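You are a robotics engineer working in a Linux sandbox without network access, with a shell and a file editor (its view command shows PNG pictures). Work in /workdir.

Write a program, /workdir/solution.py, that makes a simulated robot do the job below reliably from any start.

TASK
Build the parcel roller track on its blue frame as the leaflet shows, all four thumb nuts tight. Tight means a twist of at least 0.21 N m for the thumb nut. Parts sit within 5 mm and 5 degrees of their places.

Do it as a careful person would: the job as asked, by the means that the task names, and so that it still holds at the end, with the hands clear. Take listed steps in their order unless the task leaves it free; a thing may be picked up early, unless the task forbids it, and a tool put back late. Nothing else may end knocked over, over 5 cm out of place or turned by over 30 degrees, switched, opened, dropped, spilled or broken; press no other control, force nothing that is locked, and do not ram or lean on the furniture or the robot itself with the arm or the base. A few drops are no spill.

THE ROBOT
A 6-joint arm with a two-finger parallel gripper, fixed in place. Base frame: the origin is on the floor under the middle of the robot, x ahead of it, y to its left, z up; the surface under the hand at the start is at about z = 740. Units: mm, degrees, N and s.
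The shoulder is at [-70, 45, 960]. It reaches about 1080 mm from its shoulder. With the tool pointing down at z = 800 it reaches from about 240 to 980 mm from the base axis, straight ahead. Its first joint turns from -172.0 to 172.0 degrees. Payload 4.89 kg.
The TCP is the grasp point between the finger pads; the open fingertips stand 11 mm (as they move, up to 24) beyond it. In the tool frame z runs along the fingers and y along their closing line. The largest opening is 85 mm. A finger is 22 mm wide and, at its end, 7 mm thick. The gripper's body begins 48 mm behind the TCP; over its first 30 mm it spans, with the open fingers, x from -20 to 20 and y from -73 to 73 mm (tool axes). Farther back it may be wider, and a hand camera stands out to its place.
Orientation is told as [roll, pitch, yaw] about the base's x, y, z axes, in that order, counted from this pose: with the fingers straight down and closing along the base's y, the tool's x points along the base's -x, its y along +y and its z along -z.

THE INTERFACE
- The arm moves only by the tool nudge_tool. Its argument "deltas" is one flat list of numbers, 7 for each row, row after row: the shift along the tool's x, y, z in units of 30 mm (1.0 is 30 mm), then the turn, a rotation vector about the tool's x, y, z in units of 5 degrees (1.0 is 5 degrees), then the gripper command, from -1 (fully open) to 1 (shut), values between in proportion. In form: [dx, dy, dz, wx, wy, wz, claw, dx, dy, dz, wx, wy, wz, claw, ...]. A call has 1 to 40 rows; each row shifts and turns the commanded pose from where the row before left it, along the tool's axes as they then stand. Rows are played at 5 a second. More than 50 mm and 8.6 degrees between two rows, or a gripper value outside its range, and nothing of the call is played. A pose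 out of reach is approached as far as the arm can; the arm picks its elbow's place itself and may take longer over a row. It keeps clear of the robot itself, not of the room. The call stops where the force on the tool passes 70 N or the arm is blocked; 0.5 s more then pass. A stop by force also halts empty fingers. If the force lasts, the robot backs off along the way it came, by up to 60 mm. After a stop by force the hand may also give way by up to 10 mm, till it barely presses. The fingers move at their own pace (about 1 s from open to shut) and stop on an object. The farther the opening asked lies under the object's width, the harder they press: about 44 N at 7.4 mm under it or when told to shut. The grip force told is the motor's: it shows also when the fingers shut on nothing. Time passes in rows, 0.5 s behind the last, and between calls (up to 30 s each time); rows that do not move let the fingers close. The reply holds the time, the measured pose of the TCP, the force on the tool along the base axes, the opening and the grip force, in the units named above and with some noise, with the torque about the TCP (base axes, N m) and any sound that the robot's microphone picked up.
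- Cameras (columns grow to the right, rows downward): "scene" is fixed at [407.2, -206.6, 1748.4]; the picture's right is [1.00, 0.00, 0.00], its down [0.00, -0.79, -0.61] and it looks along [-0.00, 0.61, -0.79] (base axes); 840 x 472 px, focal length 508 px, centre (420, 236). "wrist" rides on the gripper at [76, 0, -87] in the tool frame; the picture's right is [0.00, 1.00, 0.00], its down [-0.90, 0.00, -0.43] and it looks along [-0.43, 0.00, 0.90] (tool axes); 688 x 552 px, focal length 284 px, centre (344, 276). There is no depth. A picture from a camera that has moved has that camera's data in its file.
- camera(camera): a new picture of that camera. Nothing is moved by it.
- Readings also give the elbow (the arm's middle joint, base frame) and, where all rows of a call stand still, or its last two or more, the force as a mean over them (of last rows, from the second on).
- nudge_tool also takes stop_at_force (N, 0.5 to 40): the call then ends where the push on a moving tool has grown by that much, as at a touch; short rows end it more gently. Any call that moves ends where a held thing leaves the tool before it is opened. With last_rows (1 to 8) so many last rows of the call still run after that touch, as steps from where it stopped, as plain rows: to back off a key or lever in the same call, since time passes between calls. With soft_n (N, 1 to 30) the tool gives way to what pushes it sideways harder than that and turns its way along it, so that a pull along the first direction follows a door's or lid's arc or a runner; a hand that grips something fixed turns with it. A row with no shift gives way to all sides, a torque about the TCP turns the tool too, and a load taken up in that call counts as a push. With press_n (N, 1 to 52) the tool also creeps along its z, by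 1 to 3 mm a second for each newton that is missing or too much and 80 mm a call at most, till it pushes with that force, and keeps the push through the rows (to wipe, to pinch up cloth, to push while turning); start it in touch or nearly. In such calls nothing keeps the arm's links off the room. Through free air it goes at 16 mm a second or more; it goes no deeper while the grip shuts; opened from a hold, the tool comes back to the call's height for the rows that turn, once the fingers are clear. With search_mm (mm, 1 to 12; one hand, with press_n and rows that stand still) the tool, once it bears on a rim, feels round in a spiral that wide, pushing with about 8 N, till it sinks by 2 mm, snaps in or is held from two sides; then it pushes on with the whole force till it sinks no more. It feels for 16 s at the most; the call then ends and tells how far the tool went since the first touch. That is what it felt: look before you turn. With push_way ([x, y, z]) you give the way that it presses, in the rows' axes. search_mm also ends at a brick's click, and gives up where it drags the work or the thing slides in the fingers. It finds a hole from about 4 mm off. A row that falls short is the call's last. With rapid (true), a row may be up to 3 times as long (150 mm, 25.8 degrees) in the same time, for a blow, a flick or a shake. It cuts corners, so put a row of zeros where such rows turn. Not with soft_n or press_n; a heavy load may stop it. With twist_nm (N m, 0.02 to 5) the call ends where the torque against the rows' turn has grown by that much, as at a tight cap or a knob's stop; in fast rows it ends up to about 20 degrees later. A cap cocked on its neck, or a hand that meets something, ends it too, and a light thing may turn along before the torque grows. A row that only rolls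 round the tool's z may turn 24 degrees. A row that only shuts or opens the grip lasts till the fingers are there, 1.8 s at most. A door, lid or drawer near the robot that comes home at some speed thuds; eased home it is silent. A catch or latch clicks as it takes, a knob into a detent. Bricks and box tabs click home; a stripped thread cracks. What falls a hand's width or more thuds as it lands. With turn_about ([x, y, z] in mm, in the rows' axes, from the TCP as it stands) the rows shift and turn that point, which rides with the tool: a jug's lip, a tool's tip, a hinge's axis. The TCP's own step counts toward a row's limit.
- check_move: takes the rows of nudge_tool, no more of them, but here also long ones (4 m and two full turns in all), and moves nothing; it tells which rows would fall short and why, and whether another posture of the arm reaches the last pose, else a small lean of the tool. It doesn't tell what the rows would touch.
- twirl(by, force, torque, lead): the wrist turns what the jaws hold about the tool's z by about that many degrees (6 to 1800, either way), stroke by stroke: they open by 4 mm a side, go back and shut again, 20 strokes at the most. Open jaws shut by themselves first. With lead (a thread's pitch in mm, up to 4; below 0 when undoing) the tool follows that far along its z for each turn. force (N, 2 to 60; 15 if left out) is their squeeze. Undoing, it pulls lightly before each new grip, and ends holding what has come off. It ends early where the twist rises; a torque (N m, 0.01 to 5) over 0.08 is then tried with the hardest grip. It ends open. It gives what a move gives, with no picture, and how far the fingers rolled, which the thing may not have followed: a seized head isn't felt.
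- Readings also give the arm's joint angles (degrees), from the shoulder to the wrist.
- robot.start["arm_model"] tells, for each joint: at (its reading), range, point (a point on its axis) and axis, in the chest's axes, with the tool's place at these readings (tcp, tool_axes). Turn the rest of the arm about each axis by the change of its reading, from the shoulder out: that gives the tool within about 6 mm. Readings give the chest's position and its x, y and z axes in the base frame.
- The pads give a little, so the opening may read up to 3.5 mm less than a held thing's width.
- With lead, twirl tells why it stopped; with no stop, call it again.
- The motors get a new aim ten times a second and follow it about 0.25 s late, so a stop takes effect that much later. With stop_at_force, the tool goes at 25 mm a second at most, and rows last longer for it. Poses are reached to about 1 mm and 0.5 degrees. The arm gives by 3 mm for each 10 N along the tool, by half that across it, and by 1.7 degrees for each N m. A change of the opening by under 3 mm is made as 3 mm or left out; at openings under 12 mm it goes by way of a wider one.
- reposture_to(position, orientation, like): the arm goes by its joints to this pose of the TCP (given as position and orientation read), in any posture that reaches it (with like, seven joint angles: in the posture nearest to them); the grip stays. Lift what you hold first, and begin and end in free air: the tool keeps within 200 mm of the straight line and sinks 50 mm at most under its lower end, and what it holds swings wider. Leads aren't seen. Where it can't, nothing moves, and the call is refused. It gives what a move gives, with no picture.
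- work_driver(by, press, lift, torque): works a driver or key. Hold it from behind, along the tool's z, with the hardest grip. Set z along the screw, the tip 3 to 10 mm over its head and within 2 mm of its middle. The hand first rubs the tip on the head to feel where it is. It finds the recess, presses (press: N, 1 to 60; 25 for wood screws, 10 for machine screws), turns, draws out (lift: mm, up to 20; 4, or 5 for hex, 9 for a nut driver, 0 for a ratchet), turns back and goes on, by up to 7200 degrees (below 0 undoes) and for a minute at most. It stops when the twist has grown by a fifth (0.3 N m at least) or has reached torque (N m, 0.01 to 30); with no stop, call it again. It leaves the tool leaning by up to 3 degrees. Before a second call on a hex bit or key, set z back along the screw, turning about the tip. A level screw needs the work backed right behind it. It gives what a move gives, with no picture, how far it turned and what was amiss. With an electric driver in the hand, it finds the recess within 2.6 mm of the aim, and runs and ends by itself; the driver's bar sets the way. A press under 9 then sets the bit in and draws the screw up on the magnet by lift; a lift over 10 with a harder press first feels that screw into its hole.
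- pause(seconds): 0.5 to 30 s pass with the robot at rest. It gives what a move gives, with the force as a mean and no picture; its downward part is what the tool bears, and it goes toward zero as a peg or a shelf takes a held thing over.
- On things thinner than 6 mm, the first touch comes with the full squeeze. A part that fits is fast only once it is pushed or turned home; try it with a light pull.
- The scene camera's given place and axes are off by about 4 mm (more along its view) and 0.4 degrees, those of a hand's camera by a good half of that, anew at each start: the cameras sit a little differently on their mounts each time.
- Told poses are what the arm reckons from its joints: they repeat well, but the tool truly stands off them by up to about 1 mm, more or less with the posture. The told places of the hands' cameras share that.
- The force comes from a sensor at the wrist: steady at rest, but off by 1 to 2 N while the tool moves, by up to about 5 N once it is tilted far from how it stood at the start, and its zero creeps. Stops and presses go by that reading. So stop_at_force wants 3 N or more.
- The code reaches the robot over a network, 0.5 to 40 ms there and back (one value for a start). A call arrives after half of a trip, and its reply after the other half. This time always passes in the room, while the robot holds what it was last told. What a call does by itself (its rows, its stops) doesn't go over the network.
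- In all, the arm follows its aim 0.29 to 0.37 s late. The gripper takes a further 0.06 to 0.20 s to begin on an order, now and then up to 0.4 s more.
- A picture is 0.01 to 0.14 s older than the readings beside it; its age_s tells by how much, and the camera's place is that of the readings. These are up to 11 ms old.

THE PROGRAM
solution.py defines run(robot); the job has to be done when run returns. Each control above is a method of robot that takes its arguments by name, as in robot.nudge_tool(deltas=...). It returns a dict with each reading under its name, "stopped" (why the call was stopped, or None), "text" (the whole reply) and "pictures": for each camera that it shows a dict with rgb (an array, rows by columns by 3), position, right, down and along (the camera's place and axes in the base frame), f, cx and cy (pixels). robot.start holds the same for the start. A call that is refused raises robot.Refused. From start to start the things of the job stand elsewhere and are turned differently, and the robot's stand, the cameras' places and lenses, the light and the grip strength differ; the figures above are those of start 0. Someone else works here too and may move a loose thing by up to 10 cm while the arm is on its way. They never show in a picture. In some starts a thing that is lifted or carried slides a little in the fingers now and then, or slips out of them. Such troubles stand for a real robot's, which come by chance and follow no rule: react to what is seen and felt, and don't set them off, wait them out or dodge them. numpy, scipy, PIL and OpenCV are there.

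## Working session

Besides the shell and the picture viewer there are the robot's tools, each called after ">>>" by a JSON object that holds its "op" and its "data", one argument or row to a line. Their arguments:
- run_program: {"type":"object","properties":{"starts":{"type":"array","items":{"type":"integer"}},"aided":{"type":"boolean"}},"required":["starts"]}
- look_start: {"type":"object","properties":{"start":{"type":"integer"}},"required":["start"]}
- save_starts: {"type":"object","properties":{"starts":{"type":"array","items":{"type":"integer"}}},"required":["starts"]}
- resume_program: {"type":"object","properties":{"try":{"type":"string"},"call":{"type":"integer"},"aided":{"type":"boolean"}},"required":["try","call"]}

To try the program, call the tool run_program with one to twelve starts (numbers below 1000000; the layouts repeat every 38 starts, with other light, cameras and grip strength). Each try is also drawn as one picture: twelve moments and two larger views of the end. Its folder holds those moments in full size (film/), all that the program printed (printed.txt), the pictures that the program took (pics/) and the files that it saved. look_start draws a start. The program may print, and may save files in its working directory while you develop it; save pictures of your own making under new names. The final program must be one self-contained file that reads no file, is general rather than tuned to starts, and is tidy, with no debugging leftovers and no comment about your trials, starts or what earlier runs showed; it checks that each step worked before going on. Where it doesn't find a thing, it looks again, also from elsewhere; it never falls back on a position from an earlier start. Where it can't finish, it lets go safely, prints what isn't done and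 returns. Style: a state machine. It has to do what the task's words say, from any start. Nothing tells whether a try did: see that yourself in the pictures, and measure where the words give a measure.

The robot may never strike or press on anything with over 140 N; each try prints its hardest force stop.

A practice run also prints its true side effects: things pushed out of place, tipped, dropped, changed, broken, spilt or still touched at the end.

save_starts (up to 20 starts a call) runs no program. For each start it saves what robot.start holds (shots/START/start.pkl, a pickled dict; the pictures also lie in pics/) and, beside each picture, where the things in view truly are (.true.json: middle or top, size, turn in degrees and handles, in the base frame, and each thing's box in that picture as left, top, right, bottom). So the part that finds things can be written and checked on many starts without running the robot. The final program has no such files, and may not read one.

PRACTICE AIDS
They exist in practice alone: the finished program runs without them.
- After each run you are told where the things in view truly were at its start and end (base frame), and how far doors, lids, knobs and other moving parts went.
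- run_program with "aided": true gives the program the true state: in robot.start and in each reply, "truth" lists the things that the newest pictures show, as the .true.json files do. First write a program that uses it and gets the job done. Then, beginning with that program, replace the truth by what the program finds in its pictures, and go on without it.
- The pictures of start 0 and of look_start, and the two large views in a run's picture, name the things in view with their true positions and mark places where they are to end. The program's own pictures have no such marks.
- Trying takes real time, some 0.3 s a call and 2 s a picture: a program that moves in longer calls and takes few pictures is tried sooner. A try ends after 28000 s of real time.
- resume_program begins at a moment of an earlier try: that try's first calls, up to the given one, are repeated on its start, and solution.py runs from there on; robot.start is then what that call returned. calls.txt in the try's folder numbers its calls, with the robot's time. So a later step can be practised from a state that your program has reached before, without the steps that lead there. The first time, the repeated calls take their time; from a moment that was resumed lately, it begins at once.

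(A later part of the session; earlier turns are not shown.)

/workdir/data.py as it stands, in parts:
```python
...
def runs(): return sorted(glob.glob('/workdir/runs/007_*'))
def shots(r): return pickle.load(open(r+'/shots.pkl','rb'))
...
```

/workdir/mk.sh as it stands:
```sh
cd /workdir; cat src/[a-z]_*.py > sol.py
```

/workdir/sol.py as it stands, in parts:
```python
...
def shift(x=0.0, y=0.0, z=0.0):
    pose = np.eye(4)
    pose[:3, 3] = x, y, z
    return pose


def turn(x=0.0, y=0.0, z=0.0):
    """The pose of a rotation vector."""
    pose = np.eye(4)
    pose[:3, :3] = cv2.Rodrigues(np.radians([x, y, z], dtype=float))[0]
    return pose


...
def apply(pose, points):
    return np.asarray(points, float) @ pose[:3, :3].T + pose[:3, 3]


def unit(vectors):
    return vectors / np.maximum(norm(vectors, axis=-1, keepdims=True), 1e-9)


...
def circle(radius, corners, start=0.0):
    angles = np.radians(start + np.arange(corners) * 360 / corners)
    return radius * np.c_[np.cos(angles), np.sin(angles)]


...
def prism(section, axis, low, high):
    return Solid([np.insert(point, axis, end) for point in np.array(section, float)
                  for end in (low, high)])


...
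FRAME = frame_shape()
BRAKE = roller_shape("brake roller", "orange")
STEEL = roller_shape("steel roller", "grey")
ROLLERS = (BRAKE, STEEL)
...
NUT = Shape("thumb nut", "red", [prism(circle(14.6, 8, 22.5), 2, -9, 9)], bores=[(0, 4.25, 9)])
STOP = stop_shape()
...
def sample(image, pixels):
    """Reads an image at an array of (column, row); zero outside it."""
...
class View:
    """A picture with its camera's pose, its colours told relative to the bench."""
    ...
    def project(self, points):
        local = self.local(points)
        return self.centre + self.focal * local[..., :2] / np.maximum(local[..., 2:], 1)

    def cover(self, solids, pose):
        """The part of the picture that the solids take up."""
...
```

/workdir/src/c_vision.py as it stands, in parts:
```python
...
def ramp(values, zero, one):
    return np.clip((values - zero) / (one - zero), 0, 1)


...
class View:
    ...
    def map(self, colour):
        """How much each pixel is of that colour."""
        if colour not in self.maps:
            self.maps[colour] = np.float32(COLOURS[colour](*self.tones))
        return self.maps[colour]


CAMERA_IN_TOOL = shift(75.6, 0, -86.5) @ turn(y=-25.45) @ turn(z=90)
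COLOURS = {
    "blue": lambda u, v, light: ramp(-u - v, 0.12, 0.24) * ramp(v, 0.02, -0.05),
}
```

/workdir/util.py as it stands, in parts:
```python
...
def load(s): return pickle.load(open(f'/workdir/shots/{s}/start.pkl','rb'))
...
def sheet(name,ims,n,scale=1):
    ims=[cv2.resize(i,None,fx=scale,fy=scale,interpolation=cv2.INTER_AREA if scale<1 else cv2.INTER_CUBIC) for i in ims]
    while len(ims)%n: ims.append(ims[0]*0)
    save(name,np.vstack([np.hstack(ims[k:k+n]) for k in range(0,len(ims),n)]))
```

```bash
cd /workdir; cat util.py data.py t2.py core0.py arm0.py
```

```text
import json,pickle,numpy as np,cv2
def load(s): return pickle.load(open(f'/workdir/shots/{s}/start.pkl','rb'))
def truth(s):
    T={}
    for c in('scene','wrist'):
        for t in json.load(open(f'/workdir/shots/{s}/pics/000_{c}.true.json'))['things']:
            T[(t['name'],tuple(t['centre']))]=t
    return list(T.values())
def loadpic(path):
    j=json.load(open(path[:-4]+'.json')); j['rgb']=cv2.imread(path)[:,:,::-1].copy(); return j
def proj(p,X):
    X=np.asarray(X,float)-np.array(p['position'])
    z=X@np.array(p['along'])
    return np.stack([p['cx']+p['f']*(X@np.array(p['right']))/z,p['cy']+p['f']*(X@np.array(p['down']))/z],-1)
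def ortho(p,c,yaw,w,h,res,z):
    a=np.radians(yaw); ex=np.array([np.cos(a),np.sin(a),0]); ey=np.array([-np.sin(a),np.cos(a),0])
    u,v=np.meshgrid((np.arange(int(w/res))+.5)*res-w/2,h/2-(np.arange(int(h/res))+.5)*res)
    X=np.array([c[0],c[1],z])+u[...,None]*ex+v[...,None]*ey
    q=(proj(p,X)-0.5).astype(np.float32)
    return cv2.remap(p['rgb'],q[...,0],q[...,1],cv2.INTER_CUBIC)
def save(n,im): cv2.imwrite('/workdir/v/'+n,np.ascontiguousarray(im[:,:,::-1]))
import glob
def pics(run,cam='wrist'): return sorted(glob.glob(f'/workdir/runs/{run}*/pics/*_{cam}.png'))
def sheet(name,ims,n,scale=1):
    ims=[cv2.resize(i,None,fx=scale,fy=scale,interpolation=cv2.INTER_AREA if scale<1 else cv2.INTER_CUBIC) for i in ims]
    while len(ims)%n: ims.append(ims[0]*0)
    save(name,np.vstack([np.hstack(ims[k:k+n]) for k in range(0,len(ims),n)]))
from util import *
import os
def runs(): return sorted(glob.glob('/workdir/runs/007_*'))
def shots(r): return pickle.load(open(r+'/shots.pkl','rb'))
def layout(r): return int(r.split('start')[-1])%38
from data import *
from sol import *
import time
np.set_printoptions(suppress=True,precision=2,linewidth=200)
rough=pickle.load(open('rough.pkl','rb')); cal={}
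for r in runs():
    S=shots(r); w=bench_white([s['pic'] for s in S[2:13]]); _,x,y,yaw=rough[layout(r)]
    for mode in(0,1):
        V=[View(s['pic'],w,opening=85.3) for s in S[2:13]]
        if mode:
            for v,s in zip(V,S[2:13]): v.told[:3,3]=s['tcp'][:3,3]+(v.told@inv(CAMERA_IN_TOOL))[:3,:3]@CAMERA_IN_TOOL[:3,3]
        t=time.time(); F=shift(x,y,740)@turn(z=yaw)
        f=fit(FRAME,F,V[:5],(20,20,.5,.05,.05,3),(20,14,9,6),(3,3,3,.3,.3,.3))
        h=[(FRAME.fittings,f.pose)]
        g=fit(FRAME,shift(*f.pose[:2,3],740)@turn(z=heading(f.pose)),V[:5],(20,20,1,.1,.1,3),(4,3,2,2),(3,3,3,.3,.3,.3),h); M=f.mount@g.mount
        t=time.time()-t
        for v in V: v.pose=v.told@M
        loc=[fit(FRAME,g.pose,[v],(2,2,.01,.01,.01,.5),(3,2),hiders=h) for v in V]
        d=np.array([gap(g.pose,l.pose)[[0,1,5]] for l in loc])
        print(r[-2:],mode,g.pose[:3,3],gap(turn(z=yaw),g.pose)[3:],gap(np.eye(4),M),g.marks,round(g.agreement,2),round(t,1),'rms',np.sqrt((d[:5]**2).mean(0)),np.sqrt((d[5:]**2).mean(0)))
        if not mode: cal[r]=(w,g.pose,M)
pickle.dump(cal,open('cal.pkl','wb'))
import numpy as np, cv2
from scipy.spatial.transform import Rotation
TABLE=740.
def shift(x=0.,y=0.,z=0.):
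    T=np.eye(4); T[:3,3]=x,y,z; return T
def turn(x=0.,y=0.,z=0.):
    T=np.eye(4); T[:3,:3]=cv2.Rodrigues(np.radians([x,y,z],dtype=float))[0]; return T
def step(d): return shift(*d[:3])@turn(*d[3:6])
def apply(T,p): return np.asarray(p,float)@T[:3,:3].T+T[:3,3]
def box(x0,x1,y0,y1,z0,z1): return np.array([[x,y,z] for x in(x0,x1) for y in(y0,y1) for z in(z0,z1)],float)
class View:
    def __init__(s,p,white=None):
        s.told=np.eye(4); s.told[:3]=np.column_stack([p['right'],p['down'],p['along'],p['position']])
        s.told[:3,:3]=Rotation.from_matrix(s.told[:3,:3]).as_matrix()
        s.pose=s.told; s.f=p['f']; s.c=np.array([p['cx'],p['cy']])-.5
        rgb=p['rgb'].astype(np.float32)
        if white is None:
            px=rgb[::4,::4].reshape(-1,3); px=px[px.min(1)>60]
            white=np.median(px,0)
            for k in range(3):
                n=px/white; white=np.median(px[n.max(1)/n.min(1)<1.15],0)
        s.white=white
        s.rgb=rgb/white
    def project(s,X,pose=None):
        T=s.pose if pose is None else pose
        q=(X-T[:3,3])@T[:3,:3]
        return s.c+s.f*q[...,:2]/np.maximum(q[...,2:],1)
    def blue(s):
        r,g,b=cv2.split(cv2.GaussianBlur(s.rgb,(0,0),.8))
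        return ((b>1.3*r+.02)&(b>1.08*g)&(g>r)&(r<.62)).astype(np.float32)
    def top(s,img,centre,half,res,z):
        a=np.arange(-half,half+res/2,res); x,y=np.meshgrid(centre[0]+a,centre[1]+a)
        q=s.project(np.dstack([x,y,np.full_like(x,z)])).astype(np.float32)
        return cv2.remap(img,q[...,0],q[...,1],cv2.INTER_LINEAR)
def rough_frame(views):
    res=6;half=1100
    m=np.max([v.top(v.blue(),(0,0),half,res,TABLE+25) for v in views],0)
    best=(-1,)
    a=np.arange(-40,41)*res; x,y=np.meshgrid(a,a)
    for yaw in range(0,180,3):
        c,s=np.cos(np.radians(yaw)),np.sin(np.radians(yaw))
        d=np.maximum(abs(c*x+s*y)-175,abs(c*y-s*x)-87.5)
        ring=abs(d)<12; off=(abs(d)>35)&(d<50)
        k=(ring/ring.sum()-off/off.sum()).astype(np.float32)
        sc=cv2.filter2D(m,-1,k); i,j=np.unravel_index(sc.argmax(),sc.shape)
        if sc[i,j]>best[0]: best=(sc[i,j],j*res-half,i*res-half,yaw)
    sc,x,y,yaw=best
    if -np.sin(np.radians(yaw))*x+np.cos(np.radians(yaw))*y<0: yaw-=180
    return sc,x,y,yaw
HAND_DOWN=np.diag([-1.,1,-1,1])
def hand(x,y,z,yaw,pitch=0.): return shift(x,y,z)@turn(z=yaw)@HAND_DOWN@turn(y=pitch)
def rotvec(R): return Rotation.from_matrix(R[:3,:3]).as_rotvec(degrees=True)
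def read_pose(r):
    T=shift(*r['position']); T[:3,:3]=Rotation.from_euler('xyz',r['orientation'],degrees=True).as_matrix(); return T@HAND_DOWN
def posture(T):
    a=T[:3,2]; W=T[:3,3]-242*a-[60,0,960]
    r=np.hypot(W[0],W[1]); j1=np.arctan2(W[1],W[0])-np.arcsin(min(1,134/r))
    n=np.array([-np.sin(j1),np.cos(j1),0]); z5=np.cross(a,n); z5/=np.linalg.norm(z5)
    span=np.linalg.norm(W-134*n-100*z5)
    j6=np.degrees(np.arctan2(T[:3,1]@z5,-T[:3,0]@z5))
    return np.degrees(j1),span,j6
class Arm:
    def __init__(s,robot): s.robot=robot; s.last=robot.start; s.aim=read_pose(s.last); s.g=-1
    def move(s,T,mm=40,**kw):
        d=T[:3,3]-s.aim[:3,3]; rv=rotvec(s.aim.T[:3,:3]@T[:3,:3])
        n=int(max(1,np.ceil(np.linalg.norm(d)/mm),np.ceil(np.linalg.norm(rv)/8)))
        rows=[];R=s.aim[:3,:3]
        for k in range(n):
            rows+=list(R.T@d/n/30)+list(rv/n/5)+[s.g]; R=R@turn(*rv/n)[:3,:3]
        s.last=s.robot.nudge_tool(deltas=[float(x) for x in rows]+[0,0,0,0,0,0,s.g]*2,**kw); s.aim=T
        E=np.linalg.inv(T)@read_pose(s.last)
        if abs(E[:3,3]).max()>2: print('err',E[:3,3].round(1),rotvec(E).round(1),np.round(posture(T),1),s.last['joint angles'],s.last['stopped'])
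import pickle
def run(robot):
    a=Arm(robot); shots=[]
    def pic(c='wrist'):
        r=robot.camera(camera=c); shots.append(dict(cam=c,pic=r['pictures'][c],tcp=read_pose(a.last),w=a.last['grip_width'],truth=r.get('truth')))
    for c in('scene','wrist'): shots.append(dict(cam=c,pic=robot.start['pictures'][c],tcp=read_pose(a.last),w=85.3,truth=robot.start.get('truth')))
    sc,x,y,yaw=rough_frame([View(robot.start['pictures'][c]) for c in('scene','wrist')])
    F=shift(x,y,740)@turn(z=yaw)
    a.move(F@hand(0,0,270,90))
    for v in[(0,30,210,90,0),(130,0,170,0,0),(0,-60,150,90,-20),(-130,0,170,180,0),(0,-10,190,90,20),(-350,-110,230,90,8),(-350,60,230,90,0),(-300,190,200,110,-20),(0,120,220,90,-15),(370,150,230,90,-5),(370,-80,230,90,5)]:
        T=F@hand(*v)
        while posture(T)[1]>795:
            T[:2,3]*=.99
        a.move(T); pic()
    pic('scene')
    pickle.dump(shots,open('shots.pkl','wb'))
```

View /workdir/start0/pics/000_scene.png

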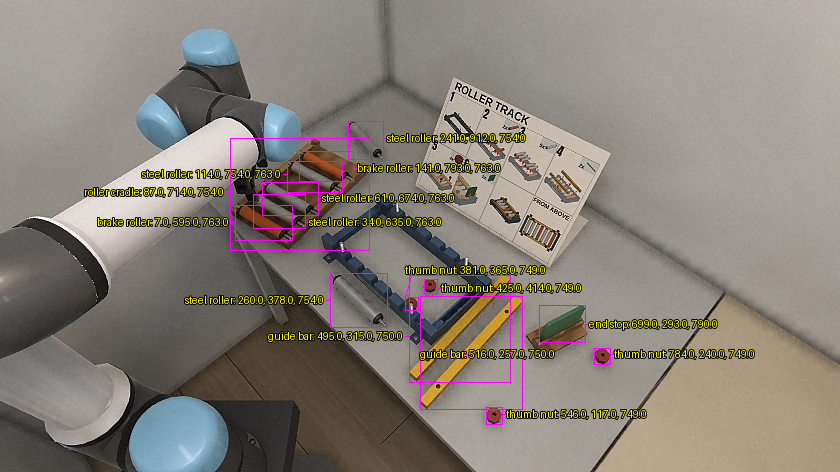

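```bash
cd /workdir; cat > o8.py <<'E'
from data import *
r=runs()[0]; S=shots(r)
sheet('s.png',[s['pic']['rgb'] for s in S[2:13]],4,0.6)
for t in S[2]['truth'][:4]: print(t)
names={}
for s in S:
    for t in s['truth'] or []: names[t['name']]=t
for n,t in names.items(): print(n,t.get('centre'),t.get('size'),t.get('yaw'), [k for k in t])
E
python3 o8.py
```

```text
{'name': 'steel roller', 'centre': [788.0, 453.0, 757.0], 'size': [28.0, 190.0, 28.0], 'yaw': 93.0, 'tilt': 4, 'foot_top_z': [738.0, 775.0]}
{'name': 'steel roller', 'centre': [476.0, 549.0, 763.0], 'size': [28.0, 190.0, 28.0], 'yaw': -8.0, 'tilt': 0, 'foot_top_z': [749.0, 777.0]}
{'name': 'steel roller', 'centre': [571.0, 535.0, 763.0], 'size': [28.0, 190.0, 28.0], 'yaw': -8.0, 'tilt': 0, 'foot_top_z': [749.0, 777.0]}
{'name': 'brake roller', 'centre': [597.0, 130.0, 754.0], 'size': [28.0, 190.0, 28.0], 'yaw': 21.0, 'tilt': 0, 'foot_top_z': [740.0, 768.0]}
steel roller [618.0, 528.0, 763.0] [28.0, 190.0, 28.0] -8.0 ['name', 'centre', 'size', 'yaw', 'tilt', 'foot_top_z']
brake roller [429.0, 556.0, 763.0] [28.0, 190.0, 28.0] -8.0 ['name', 'centre', 'size', 'yaw', 'tilt', 'foot_top_z']
guide bar [582.0, -142.0, 750.0] [320.0, 20.0, 20.0] 0.0 ['name', 'centre', 'size', 'yaw', 'tilt', 'foot_top_z']
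end stop [655.0, -219.0, 790.0] [8.0, 100.0, 85.0] -105.0 ['name', 'centre', 'size', 'yaw', 'tilt', 'foot_top_z']
thumb nut [784.0, -310.0, 749.0] [29.0, 29.0, 18.0] -63.0 ['name', 'centre', 'size', 'yaw', 'tilt', 'foot_top_z']
slotted block [655.0, -219.0, 755.0] [60.0, 120.0, 30.0] -105.0 ['name', 'centre', 'size', 'yaw', 'tilt', 'foot_top_z']
leaflet [906.0, 201.0, 873.0] [420.0, 193.0, 265.0] -86.0 ['name', 'centre', 'size', 'yaw', 'tilt', 'foot_top_z']
roller cradle [571.0, 535.0, 754.0] [324.0, 196.0, 28.0] -8.0 ['name', 'centre', 'size', 'yaw', 'tilt', 'foot_top_z']
```

View /workdir/v/s.png

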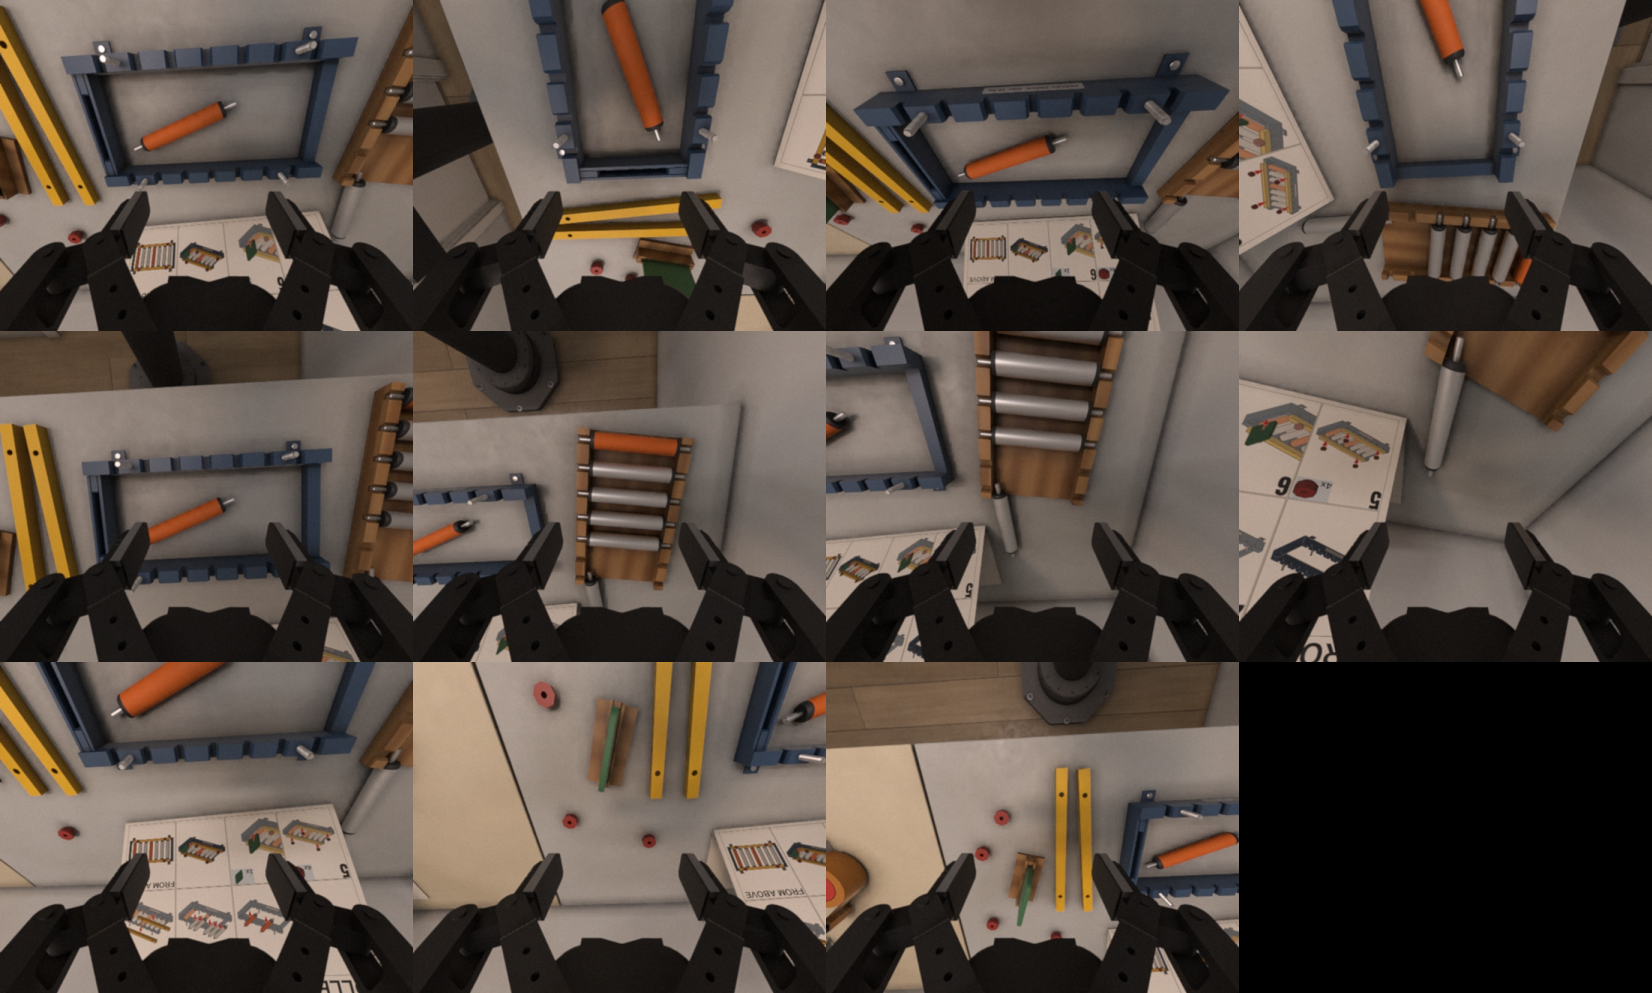

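```bash
cd /workdir; cat >> data.py <<'E'
import sol
from sol import shift,turn
def tpose(t):
    n=t['name']; c=t['centre']; y=t['yaw']
    if n=='steel roller': return sol.STEEL,shift(*c)@turn(z=y+90)
    if n=='brake roller': return sol.BRAKE,shift(*c)@turn(z=y+90)
    if n=='guide bar': return sol.BAR,shift(*c)@turn(z=y)
    if n=='thumb nut': return sol.NUT,shift(*c)@turn(z=y+22.5)
    if n=='end stop': return sol.STOP,shift(*c)@turn(z=y+90)
    if n=='slotted block': return sol.STOP_STAND,shift(*c[:2],740)@turn(z=y+90)
    if n=='roller cradle': return sol.CRADLE,shift(*c[:2],740)@turn(z=y)
    if n=='leaflet': return sol.LEAFLET,shift(*c[:2],740)@turn(z=y)@shift(y=-96.5)
    return None,None
def views(r):
    S=shots(r); w,F,M=pickle.load(open('/workdir/cal.pkl','rb'))[r]
    return S[2:13],[sol.View(s['pic'],w,M,85.3) for s in S[2:13]],F
E
cat > t3.py <<'E'
from data import *
from sol import *
np.set_printoptions(suppress=True,precision=2,linewidth=200)
acc={}
for r in runs():
    S,V,F=views(r)
    for s,v in zip(S,V):
        objs=[tpose(t) for t in s['truth'] if t['tilt']==0]; objs=[o for o in objs if o[0]]+[(FRAME,F)]
        cov=[v.cover(sh.bodies,p) for sh,p in objs]; tot=sum(cov)
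        T=np.dstack(v.tones)
        for (sh,p),c in zip(objs,cov):
            m=v.cover(sh.solids,p)
            own=(m>0)&((tot==1)|(sh in(BRAKE,STEEL,STOP,NUT)))&(v.clear>0)
            own=cv2.erode(own.astype(np.uint8),np.ones((5,5)))>0
            acc.setdefault(sh.name,[]).append(T[own][::3])
            if sh in ROLLERS:
                c2=v.cover([prism(circle(13,16),0,71,76),prism(circle(13,16),0,-76,-71)],p)*(1-m)*v.clear
                acc.setdefault('cap',[]).append(T[cv2.erode(c2,np.ones((2,2)))>0])
for k,a in acc.items():
    a=np.vstack(a); print(k,len(a))
    for n,c in zip('uvl',a.T): print('   ',n,np.percentile(c,[1,5,25,50,75,95,99]))
# 2d histograms
ims=[]
for k,a in acc.items():
    a=np.vstack(a); H,_,_=np.histogram2d(a[:,1],a[:,0],bins=(130,125),range=((-1,1.6),(-1,1.5)))
    H=np.log1p(H)/np.log1p(H.max()); im=cv2.cvtColor(np.uint8(255*H[::-1]),cv2.COLOR_GRAY2RGB); im=cv2.resize(im,None,fx=3,fy=3,interpolation=cv2.INTER_NEAREST)
    for g in np.arange(-1,1.6,.5):
        cv2.line(im,(int((g+1)*150),0),(int((g+1)*150),390),(90,0,0) if g else (255,0,0)); cv2.line(im,(0,int(390-(g+1)*150)),(375,int(390-(g+1)*150)),(90,0,0) if g else (255,0,0))
    cv2.putText(im,k,(5,15),0,.5,(255,255,0)); ims.append(im)
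sheet('s.png',ims,4)
E
python3 t3.py
```

```text
steel roller 213307
    u [-0.06 -0.03 -0.01 -0.    0.02  0.16  0.28]
    v [-0.09 -0.05 -0.02 -0.01  0.    0.1   0.35]
    l [0.15 0.33 0.79 0.95 1.09 1.61 2.09]
cap 55427
    u [-0.1  -0.03 -0.    0.03  0.18  0.31  0.38]
    v [-0.12 -0.05 -0.02  0.01  0.17  0.42  0.57]
    l [0.15 0.22 0.3  0.41 0.62 0.94 1.19]
brake roller 82456
    u [-0.01  0.08  0.65  0.68  0.69  0.72  0.74]
    v [-0.03  0.04  0.65  0.73  0.79  0.85  0.9 ]
    l [0.15 0.35 0.93 1.11 1.24 1.42 1.54]
guide bar 281791
    u [0.18 0.2  0.22 0.23 0.25 0.31 0.35]
    v [0.58 0.73 0.89 1.   1.12 1.29 1.65]
    l [0.36 0.46 0.68 1.35 1.63 1.78 1.87]
end stop 19406
    u [-0.48 -0.45 -0.37 -0.28  0.23  0.4   0.44]
    v [0.19 0.21 0.28 0.33 0.48 0.64 0.72]
    l [0.24 0.31 0.48 0.56 0.73 0.92 1.03]
thumb nut 23936
    u [-0.16  0.28  0.51  0.61  0.75  0.87  1.38]
    v [-0.24  0.    0.03  0.06  0.09  0.14  0.25]
    l [0.2  0.35 0.63 0.97 1.12 1.23 1.3 ]
leaflet 866738
    u [-0.17 -0.05  0.02  0.02  0.03  0.2   0.58]
    v [-0.15 -0.04  0.02  0.02  0.04  0.29  0.58]
    l [0.42 0.58 1.03 1.34 1.47 1.59 1.67]
cradle 451458
    u [0.05 0.22 0.26 0.28 0.3  0.35 0.43]
    v [0.03 0.21 0.32 0.36 0.4  0.48 0.62]
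    l [0.2  0.32 0.51 0.67 0.83 1.03 1.17]
frame 854767
    u [-0.41 -0.3  -0.23 -0.18 -0.12 -0.04  0.  ]
    v [-0.41 -0.31 -0.26 -0.22 -0.17 -0.08 -0.02]
    l [0.16 0.26 0.42 0.57 0.73 0.96 1.1 ]
slotted block 32735
    u [0.18 0.2  0.23 0.26 0.29 0.34 0.4 ]
    v [0.17 0.2  0.25 0.33 0.39 0.48 0.63]
    l [0.33 0.41 0.62 0.78 0.94 1.12 1.23]
```

View /workdir/v/s.png

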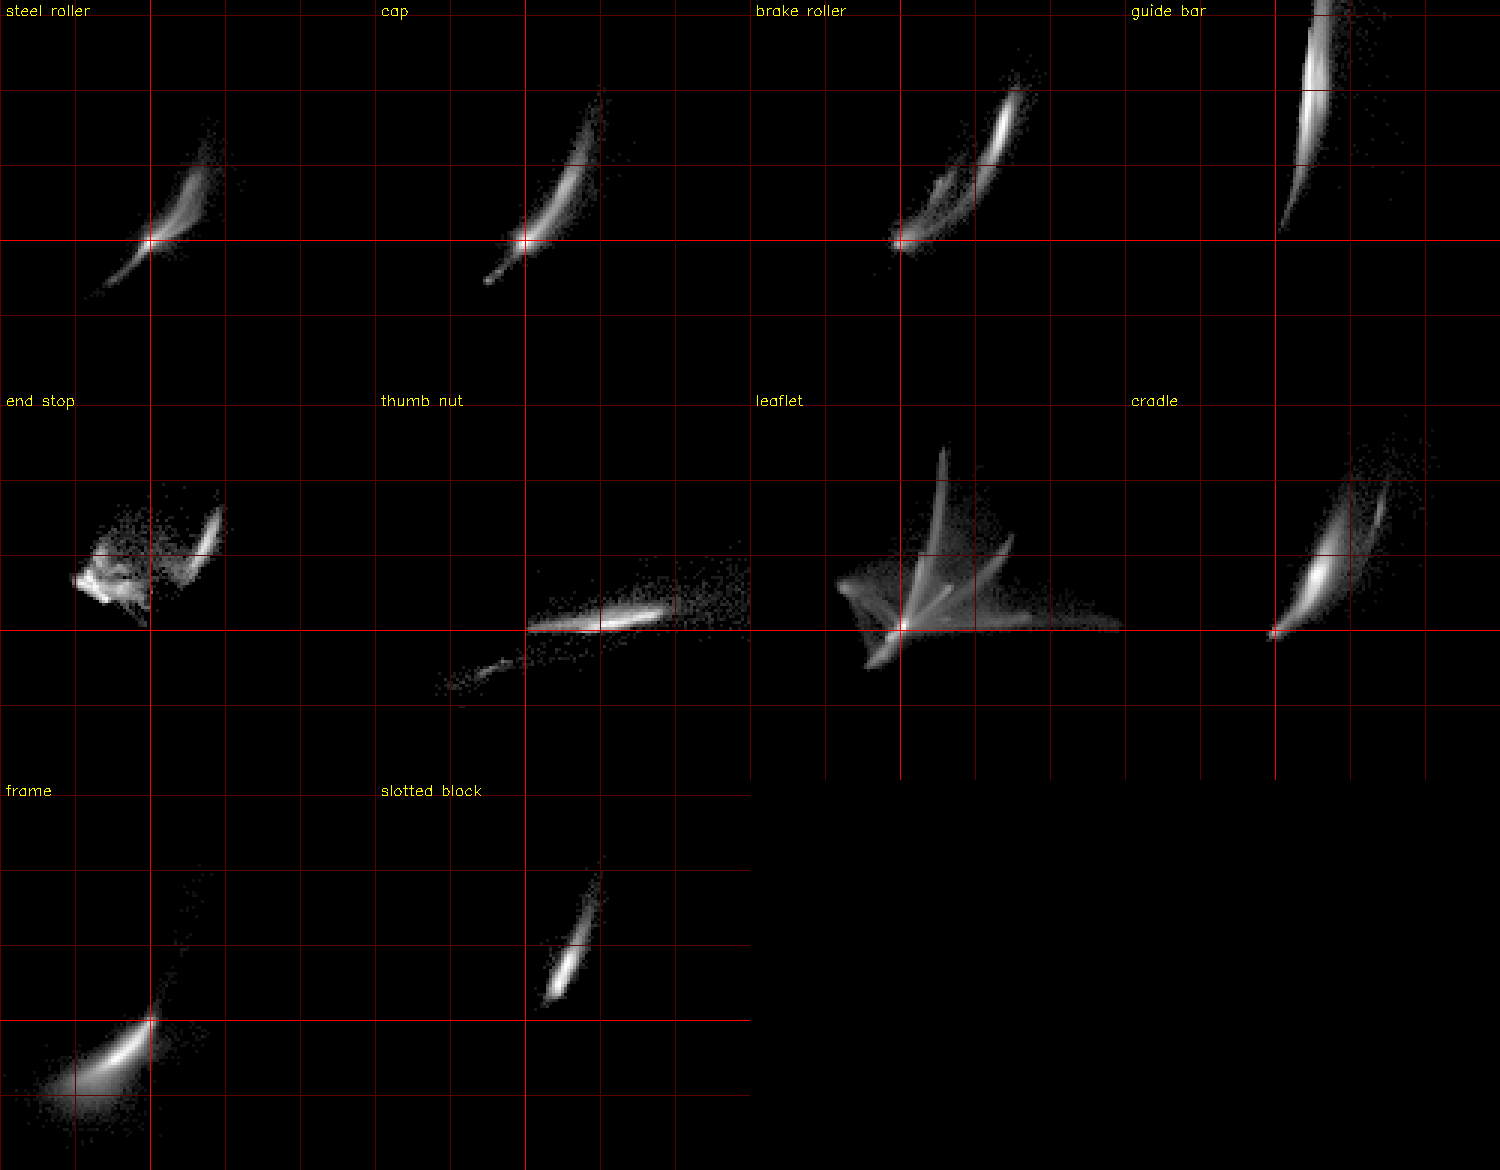

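```bash
cd /workdir; python3 - <<'E'
s=open('src/c_vision.py').read()
i=s.index('COLOURS = {')
s=s[:i]+'''COLOURS = {
    "blue": lambda u, v, light: ramp(-u - v, 0.12, 0.24) * ramp(v, 0.02, -0.05),
    "red": lambda u, v, light: ramp(u, 0.18, 0.33) * ramp(0.45 * u - v, 0.0, 0.08),
    "orange": lambda u, v, light: ramp(u, 0.42, 0.55) * ramp(v - 0.5 * u, 0, 0.1) * ramp(1.6 * u - v, 0, 0.1),
    "yellow": lambda u, v, light: ramp(v - 2 * u, 0.0, 0.15) * ramp(v, 0.42, 0.58) * ramp(u, 0.05, 0.12),
    "green": lambda u, v, light: ramp(-u, 0.06, 0.16) * ramp(v, 0.04, 0.12),
    "brown": lambda u, v, light: (ramp(u, 0.14, 0.2) * ramp(u, 0.5, 0.42) * ramp(v - 0.6 * u, 0, 0.05)
                                  * ramp(2.2 * u - v, 0, 0.1)),
    "grey": lambda u, v, light: ramp(abs(u) + abs(v), 0.25, 0.12) * ramp(light, 0.4, 0.6),
    "black": lambda u, v, light: ramp(light, 0.6, 0.3) * ramp(abs(u) + abs(v), 0.45, 0.2),
    "lit": lambda u, v, light: np.log(light) / 0.5,
}
'''
open('src/c_vision.py','w').write(s)
E
sh mk.sh; cat > t4.py <<'E'
from data import *
from sol import *
import sys
def classes(v):
    pal=dict(blue=(0,80,255),red=(255,0,80),orange=(255,128,0),yellow=(255,255,0),green=(0,255,0),brown=(120,70,20),grey=(90,90,90),black=(255,255,255))
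    return np.uint8(np.clip(sum(v.map(k)[...,None]*np.array(c) for k,c in pal.items()),0,255))
if __name__=='__main__':
    ims=[]
    for r,k in[(1,6),(3,9),(5,7)]:
        S,V,F=views(runs()[r]); ims+=[S[k]['pic']['rgb'],classes(V[k])]
    sheet('s.png',ims,2,1)
E
python3 t4.py
```

```text
(no output)
```

View /workdir/v/s.png

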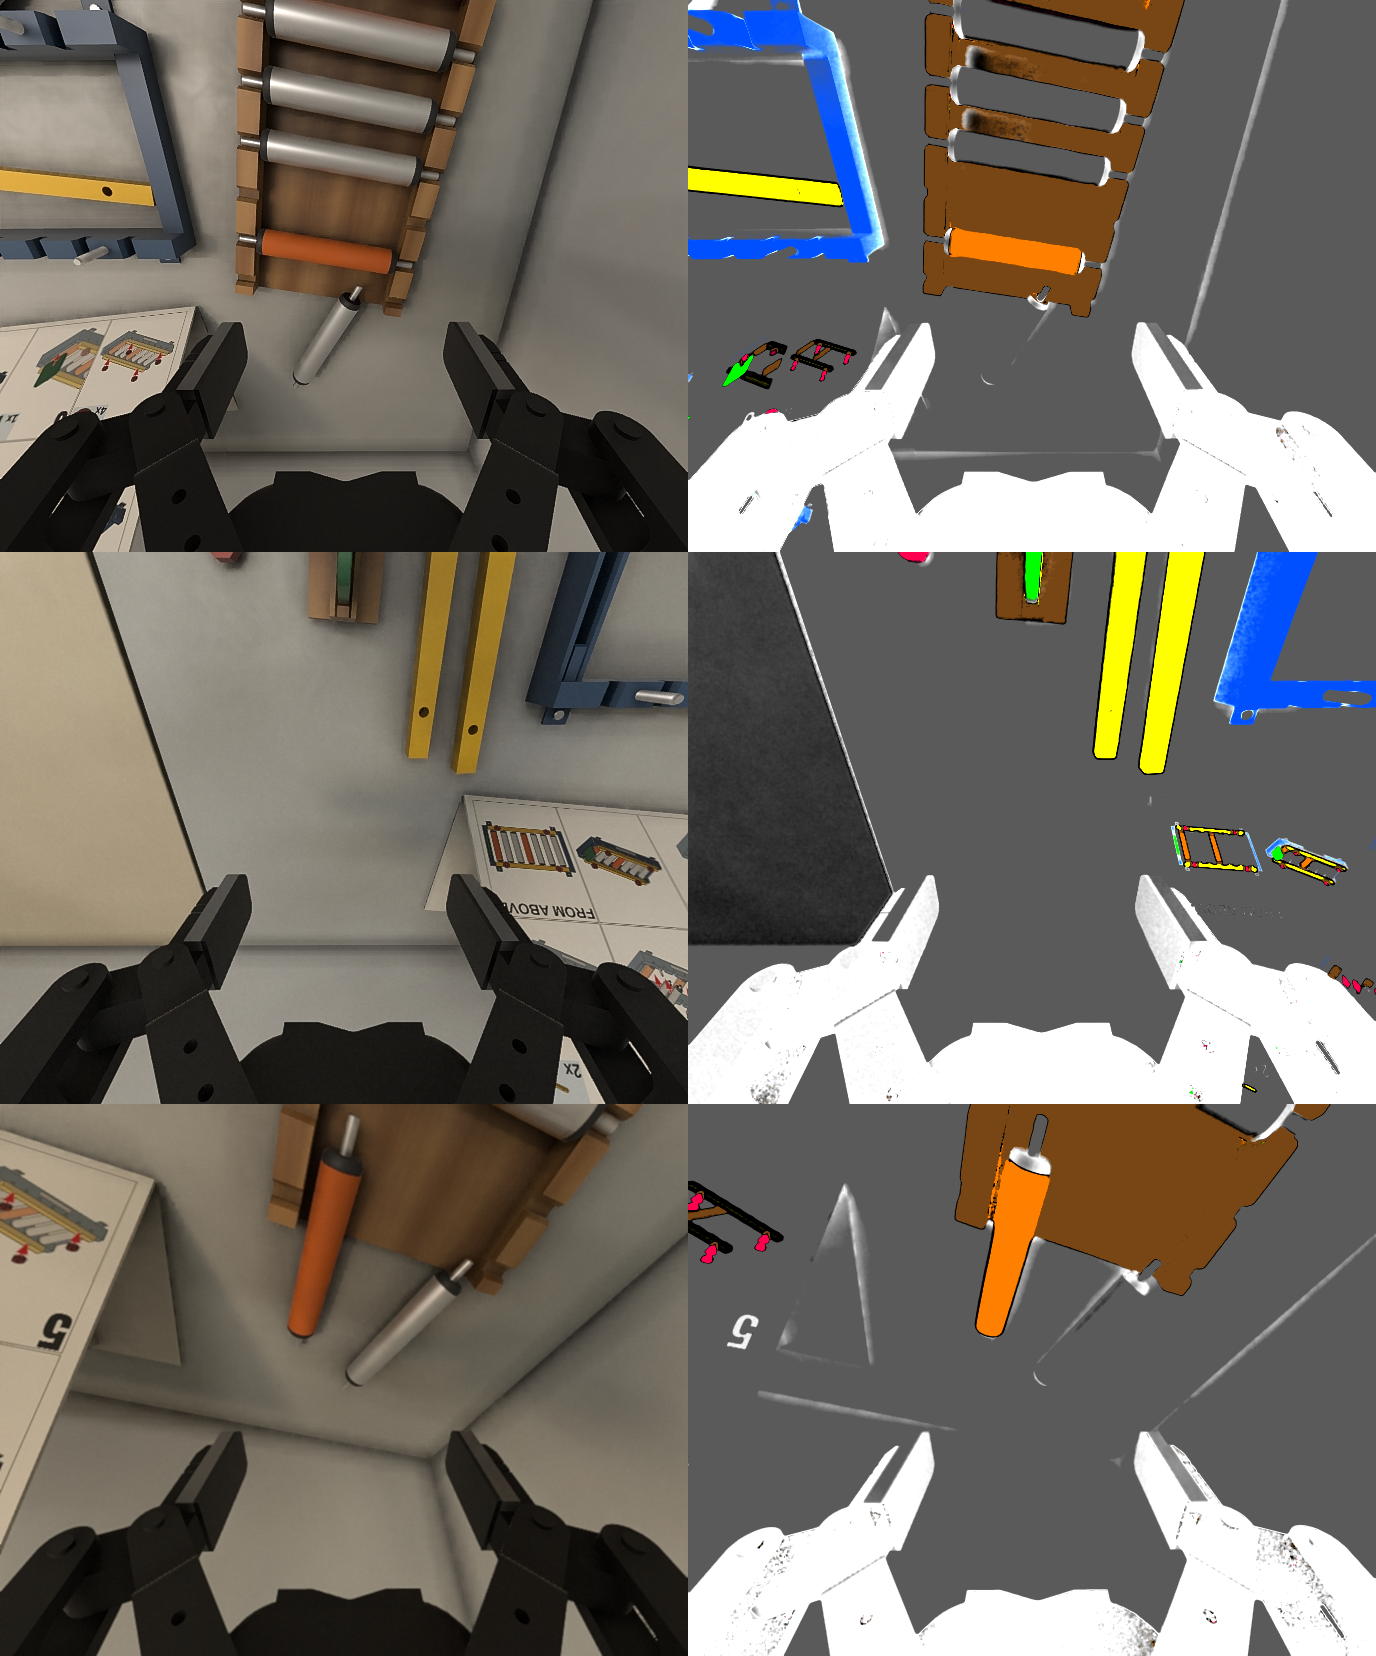

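```bash
cd /workdir; cat > t5.py <<'E'
from data import *
from sol import *
ims=[];acc=0;cnt=0;acc2=0
for r in runs():
    S,V,F=views(r)
    L=[tpose(t)[1] for s in S for t in s['truth'] if t['name']=='leaflet'][0]
    a,b=np.meshgrid(np.arange(-240,240,1.),np.arange(320,-30,-1.))
    up=unit(np.array([0,134,265.])); X=apply(L,a[...,None]*np.array([1,0,0])+b[...,None]*up)
    sa=0;sc=0
    for v in V:
        q=v.project(X); ok=sample(v.clear,q)[...,None]>.99
        sa=sa+sample(v.rgb,q)*ok; sc=sc+ok
        u,w,l=v.tones
        acc2=acc2+sample(np.float32(ramp(abs(u)+abs(w),.15,.3)),q)[...,None]*ok
    ims.append(np.uint8(np.clip(sa/np.maximum(sc,1)*150,0,255))); acc=acc+sa; cnt=cnt+sc
ims+= [np.uint8(np.clip(acc/np.maximum(cnt,1)*150,0,255)),np.uint8(np.repeat(acc2/np.maximum(cnt,1),3,2)*255)]
sheet('s.png',ims,3)
E
python3 t5.py
```

```text
(no output)
```

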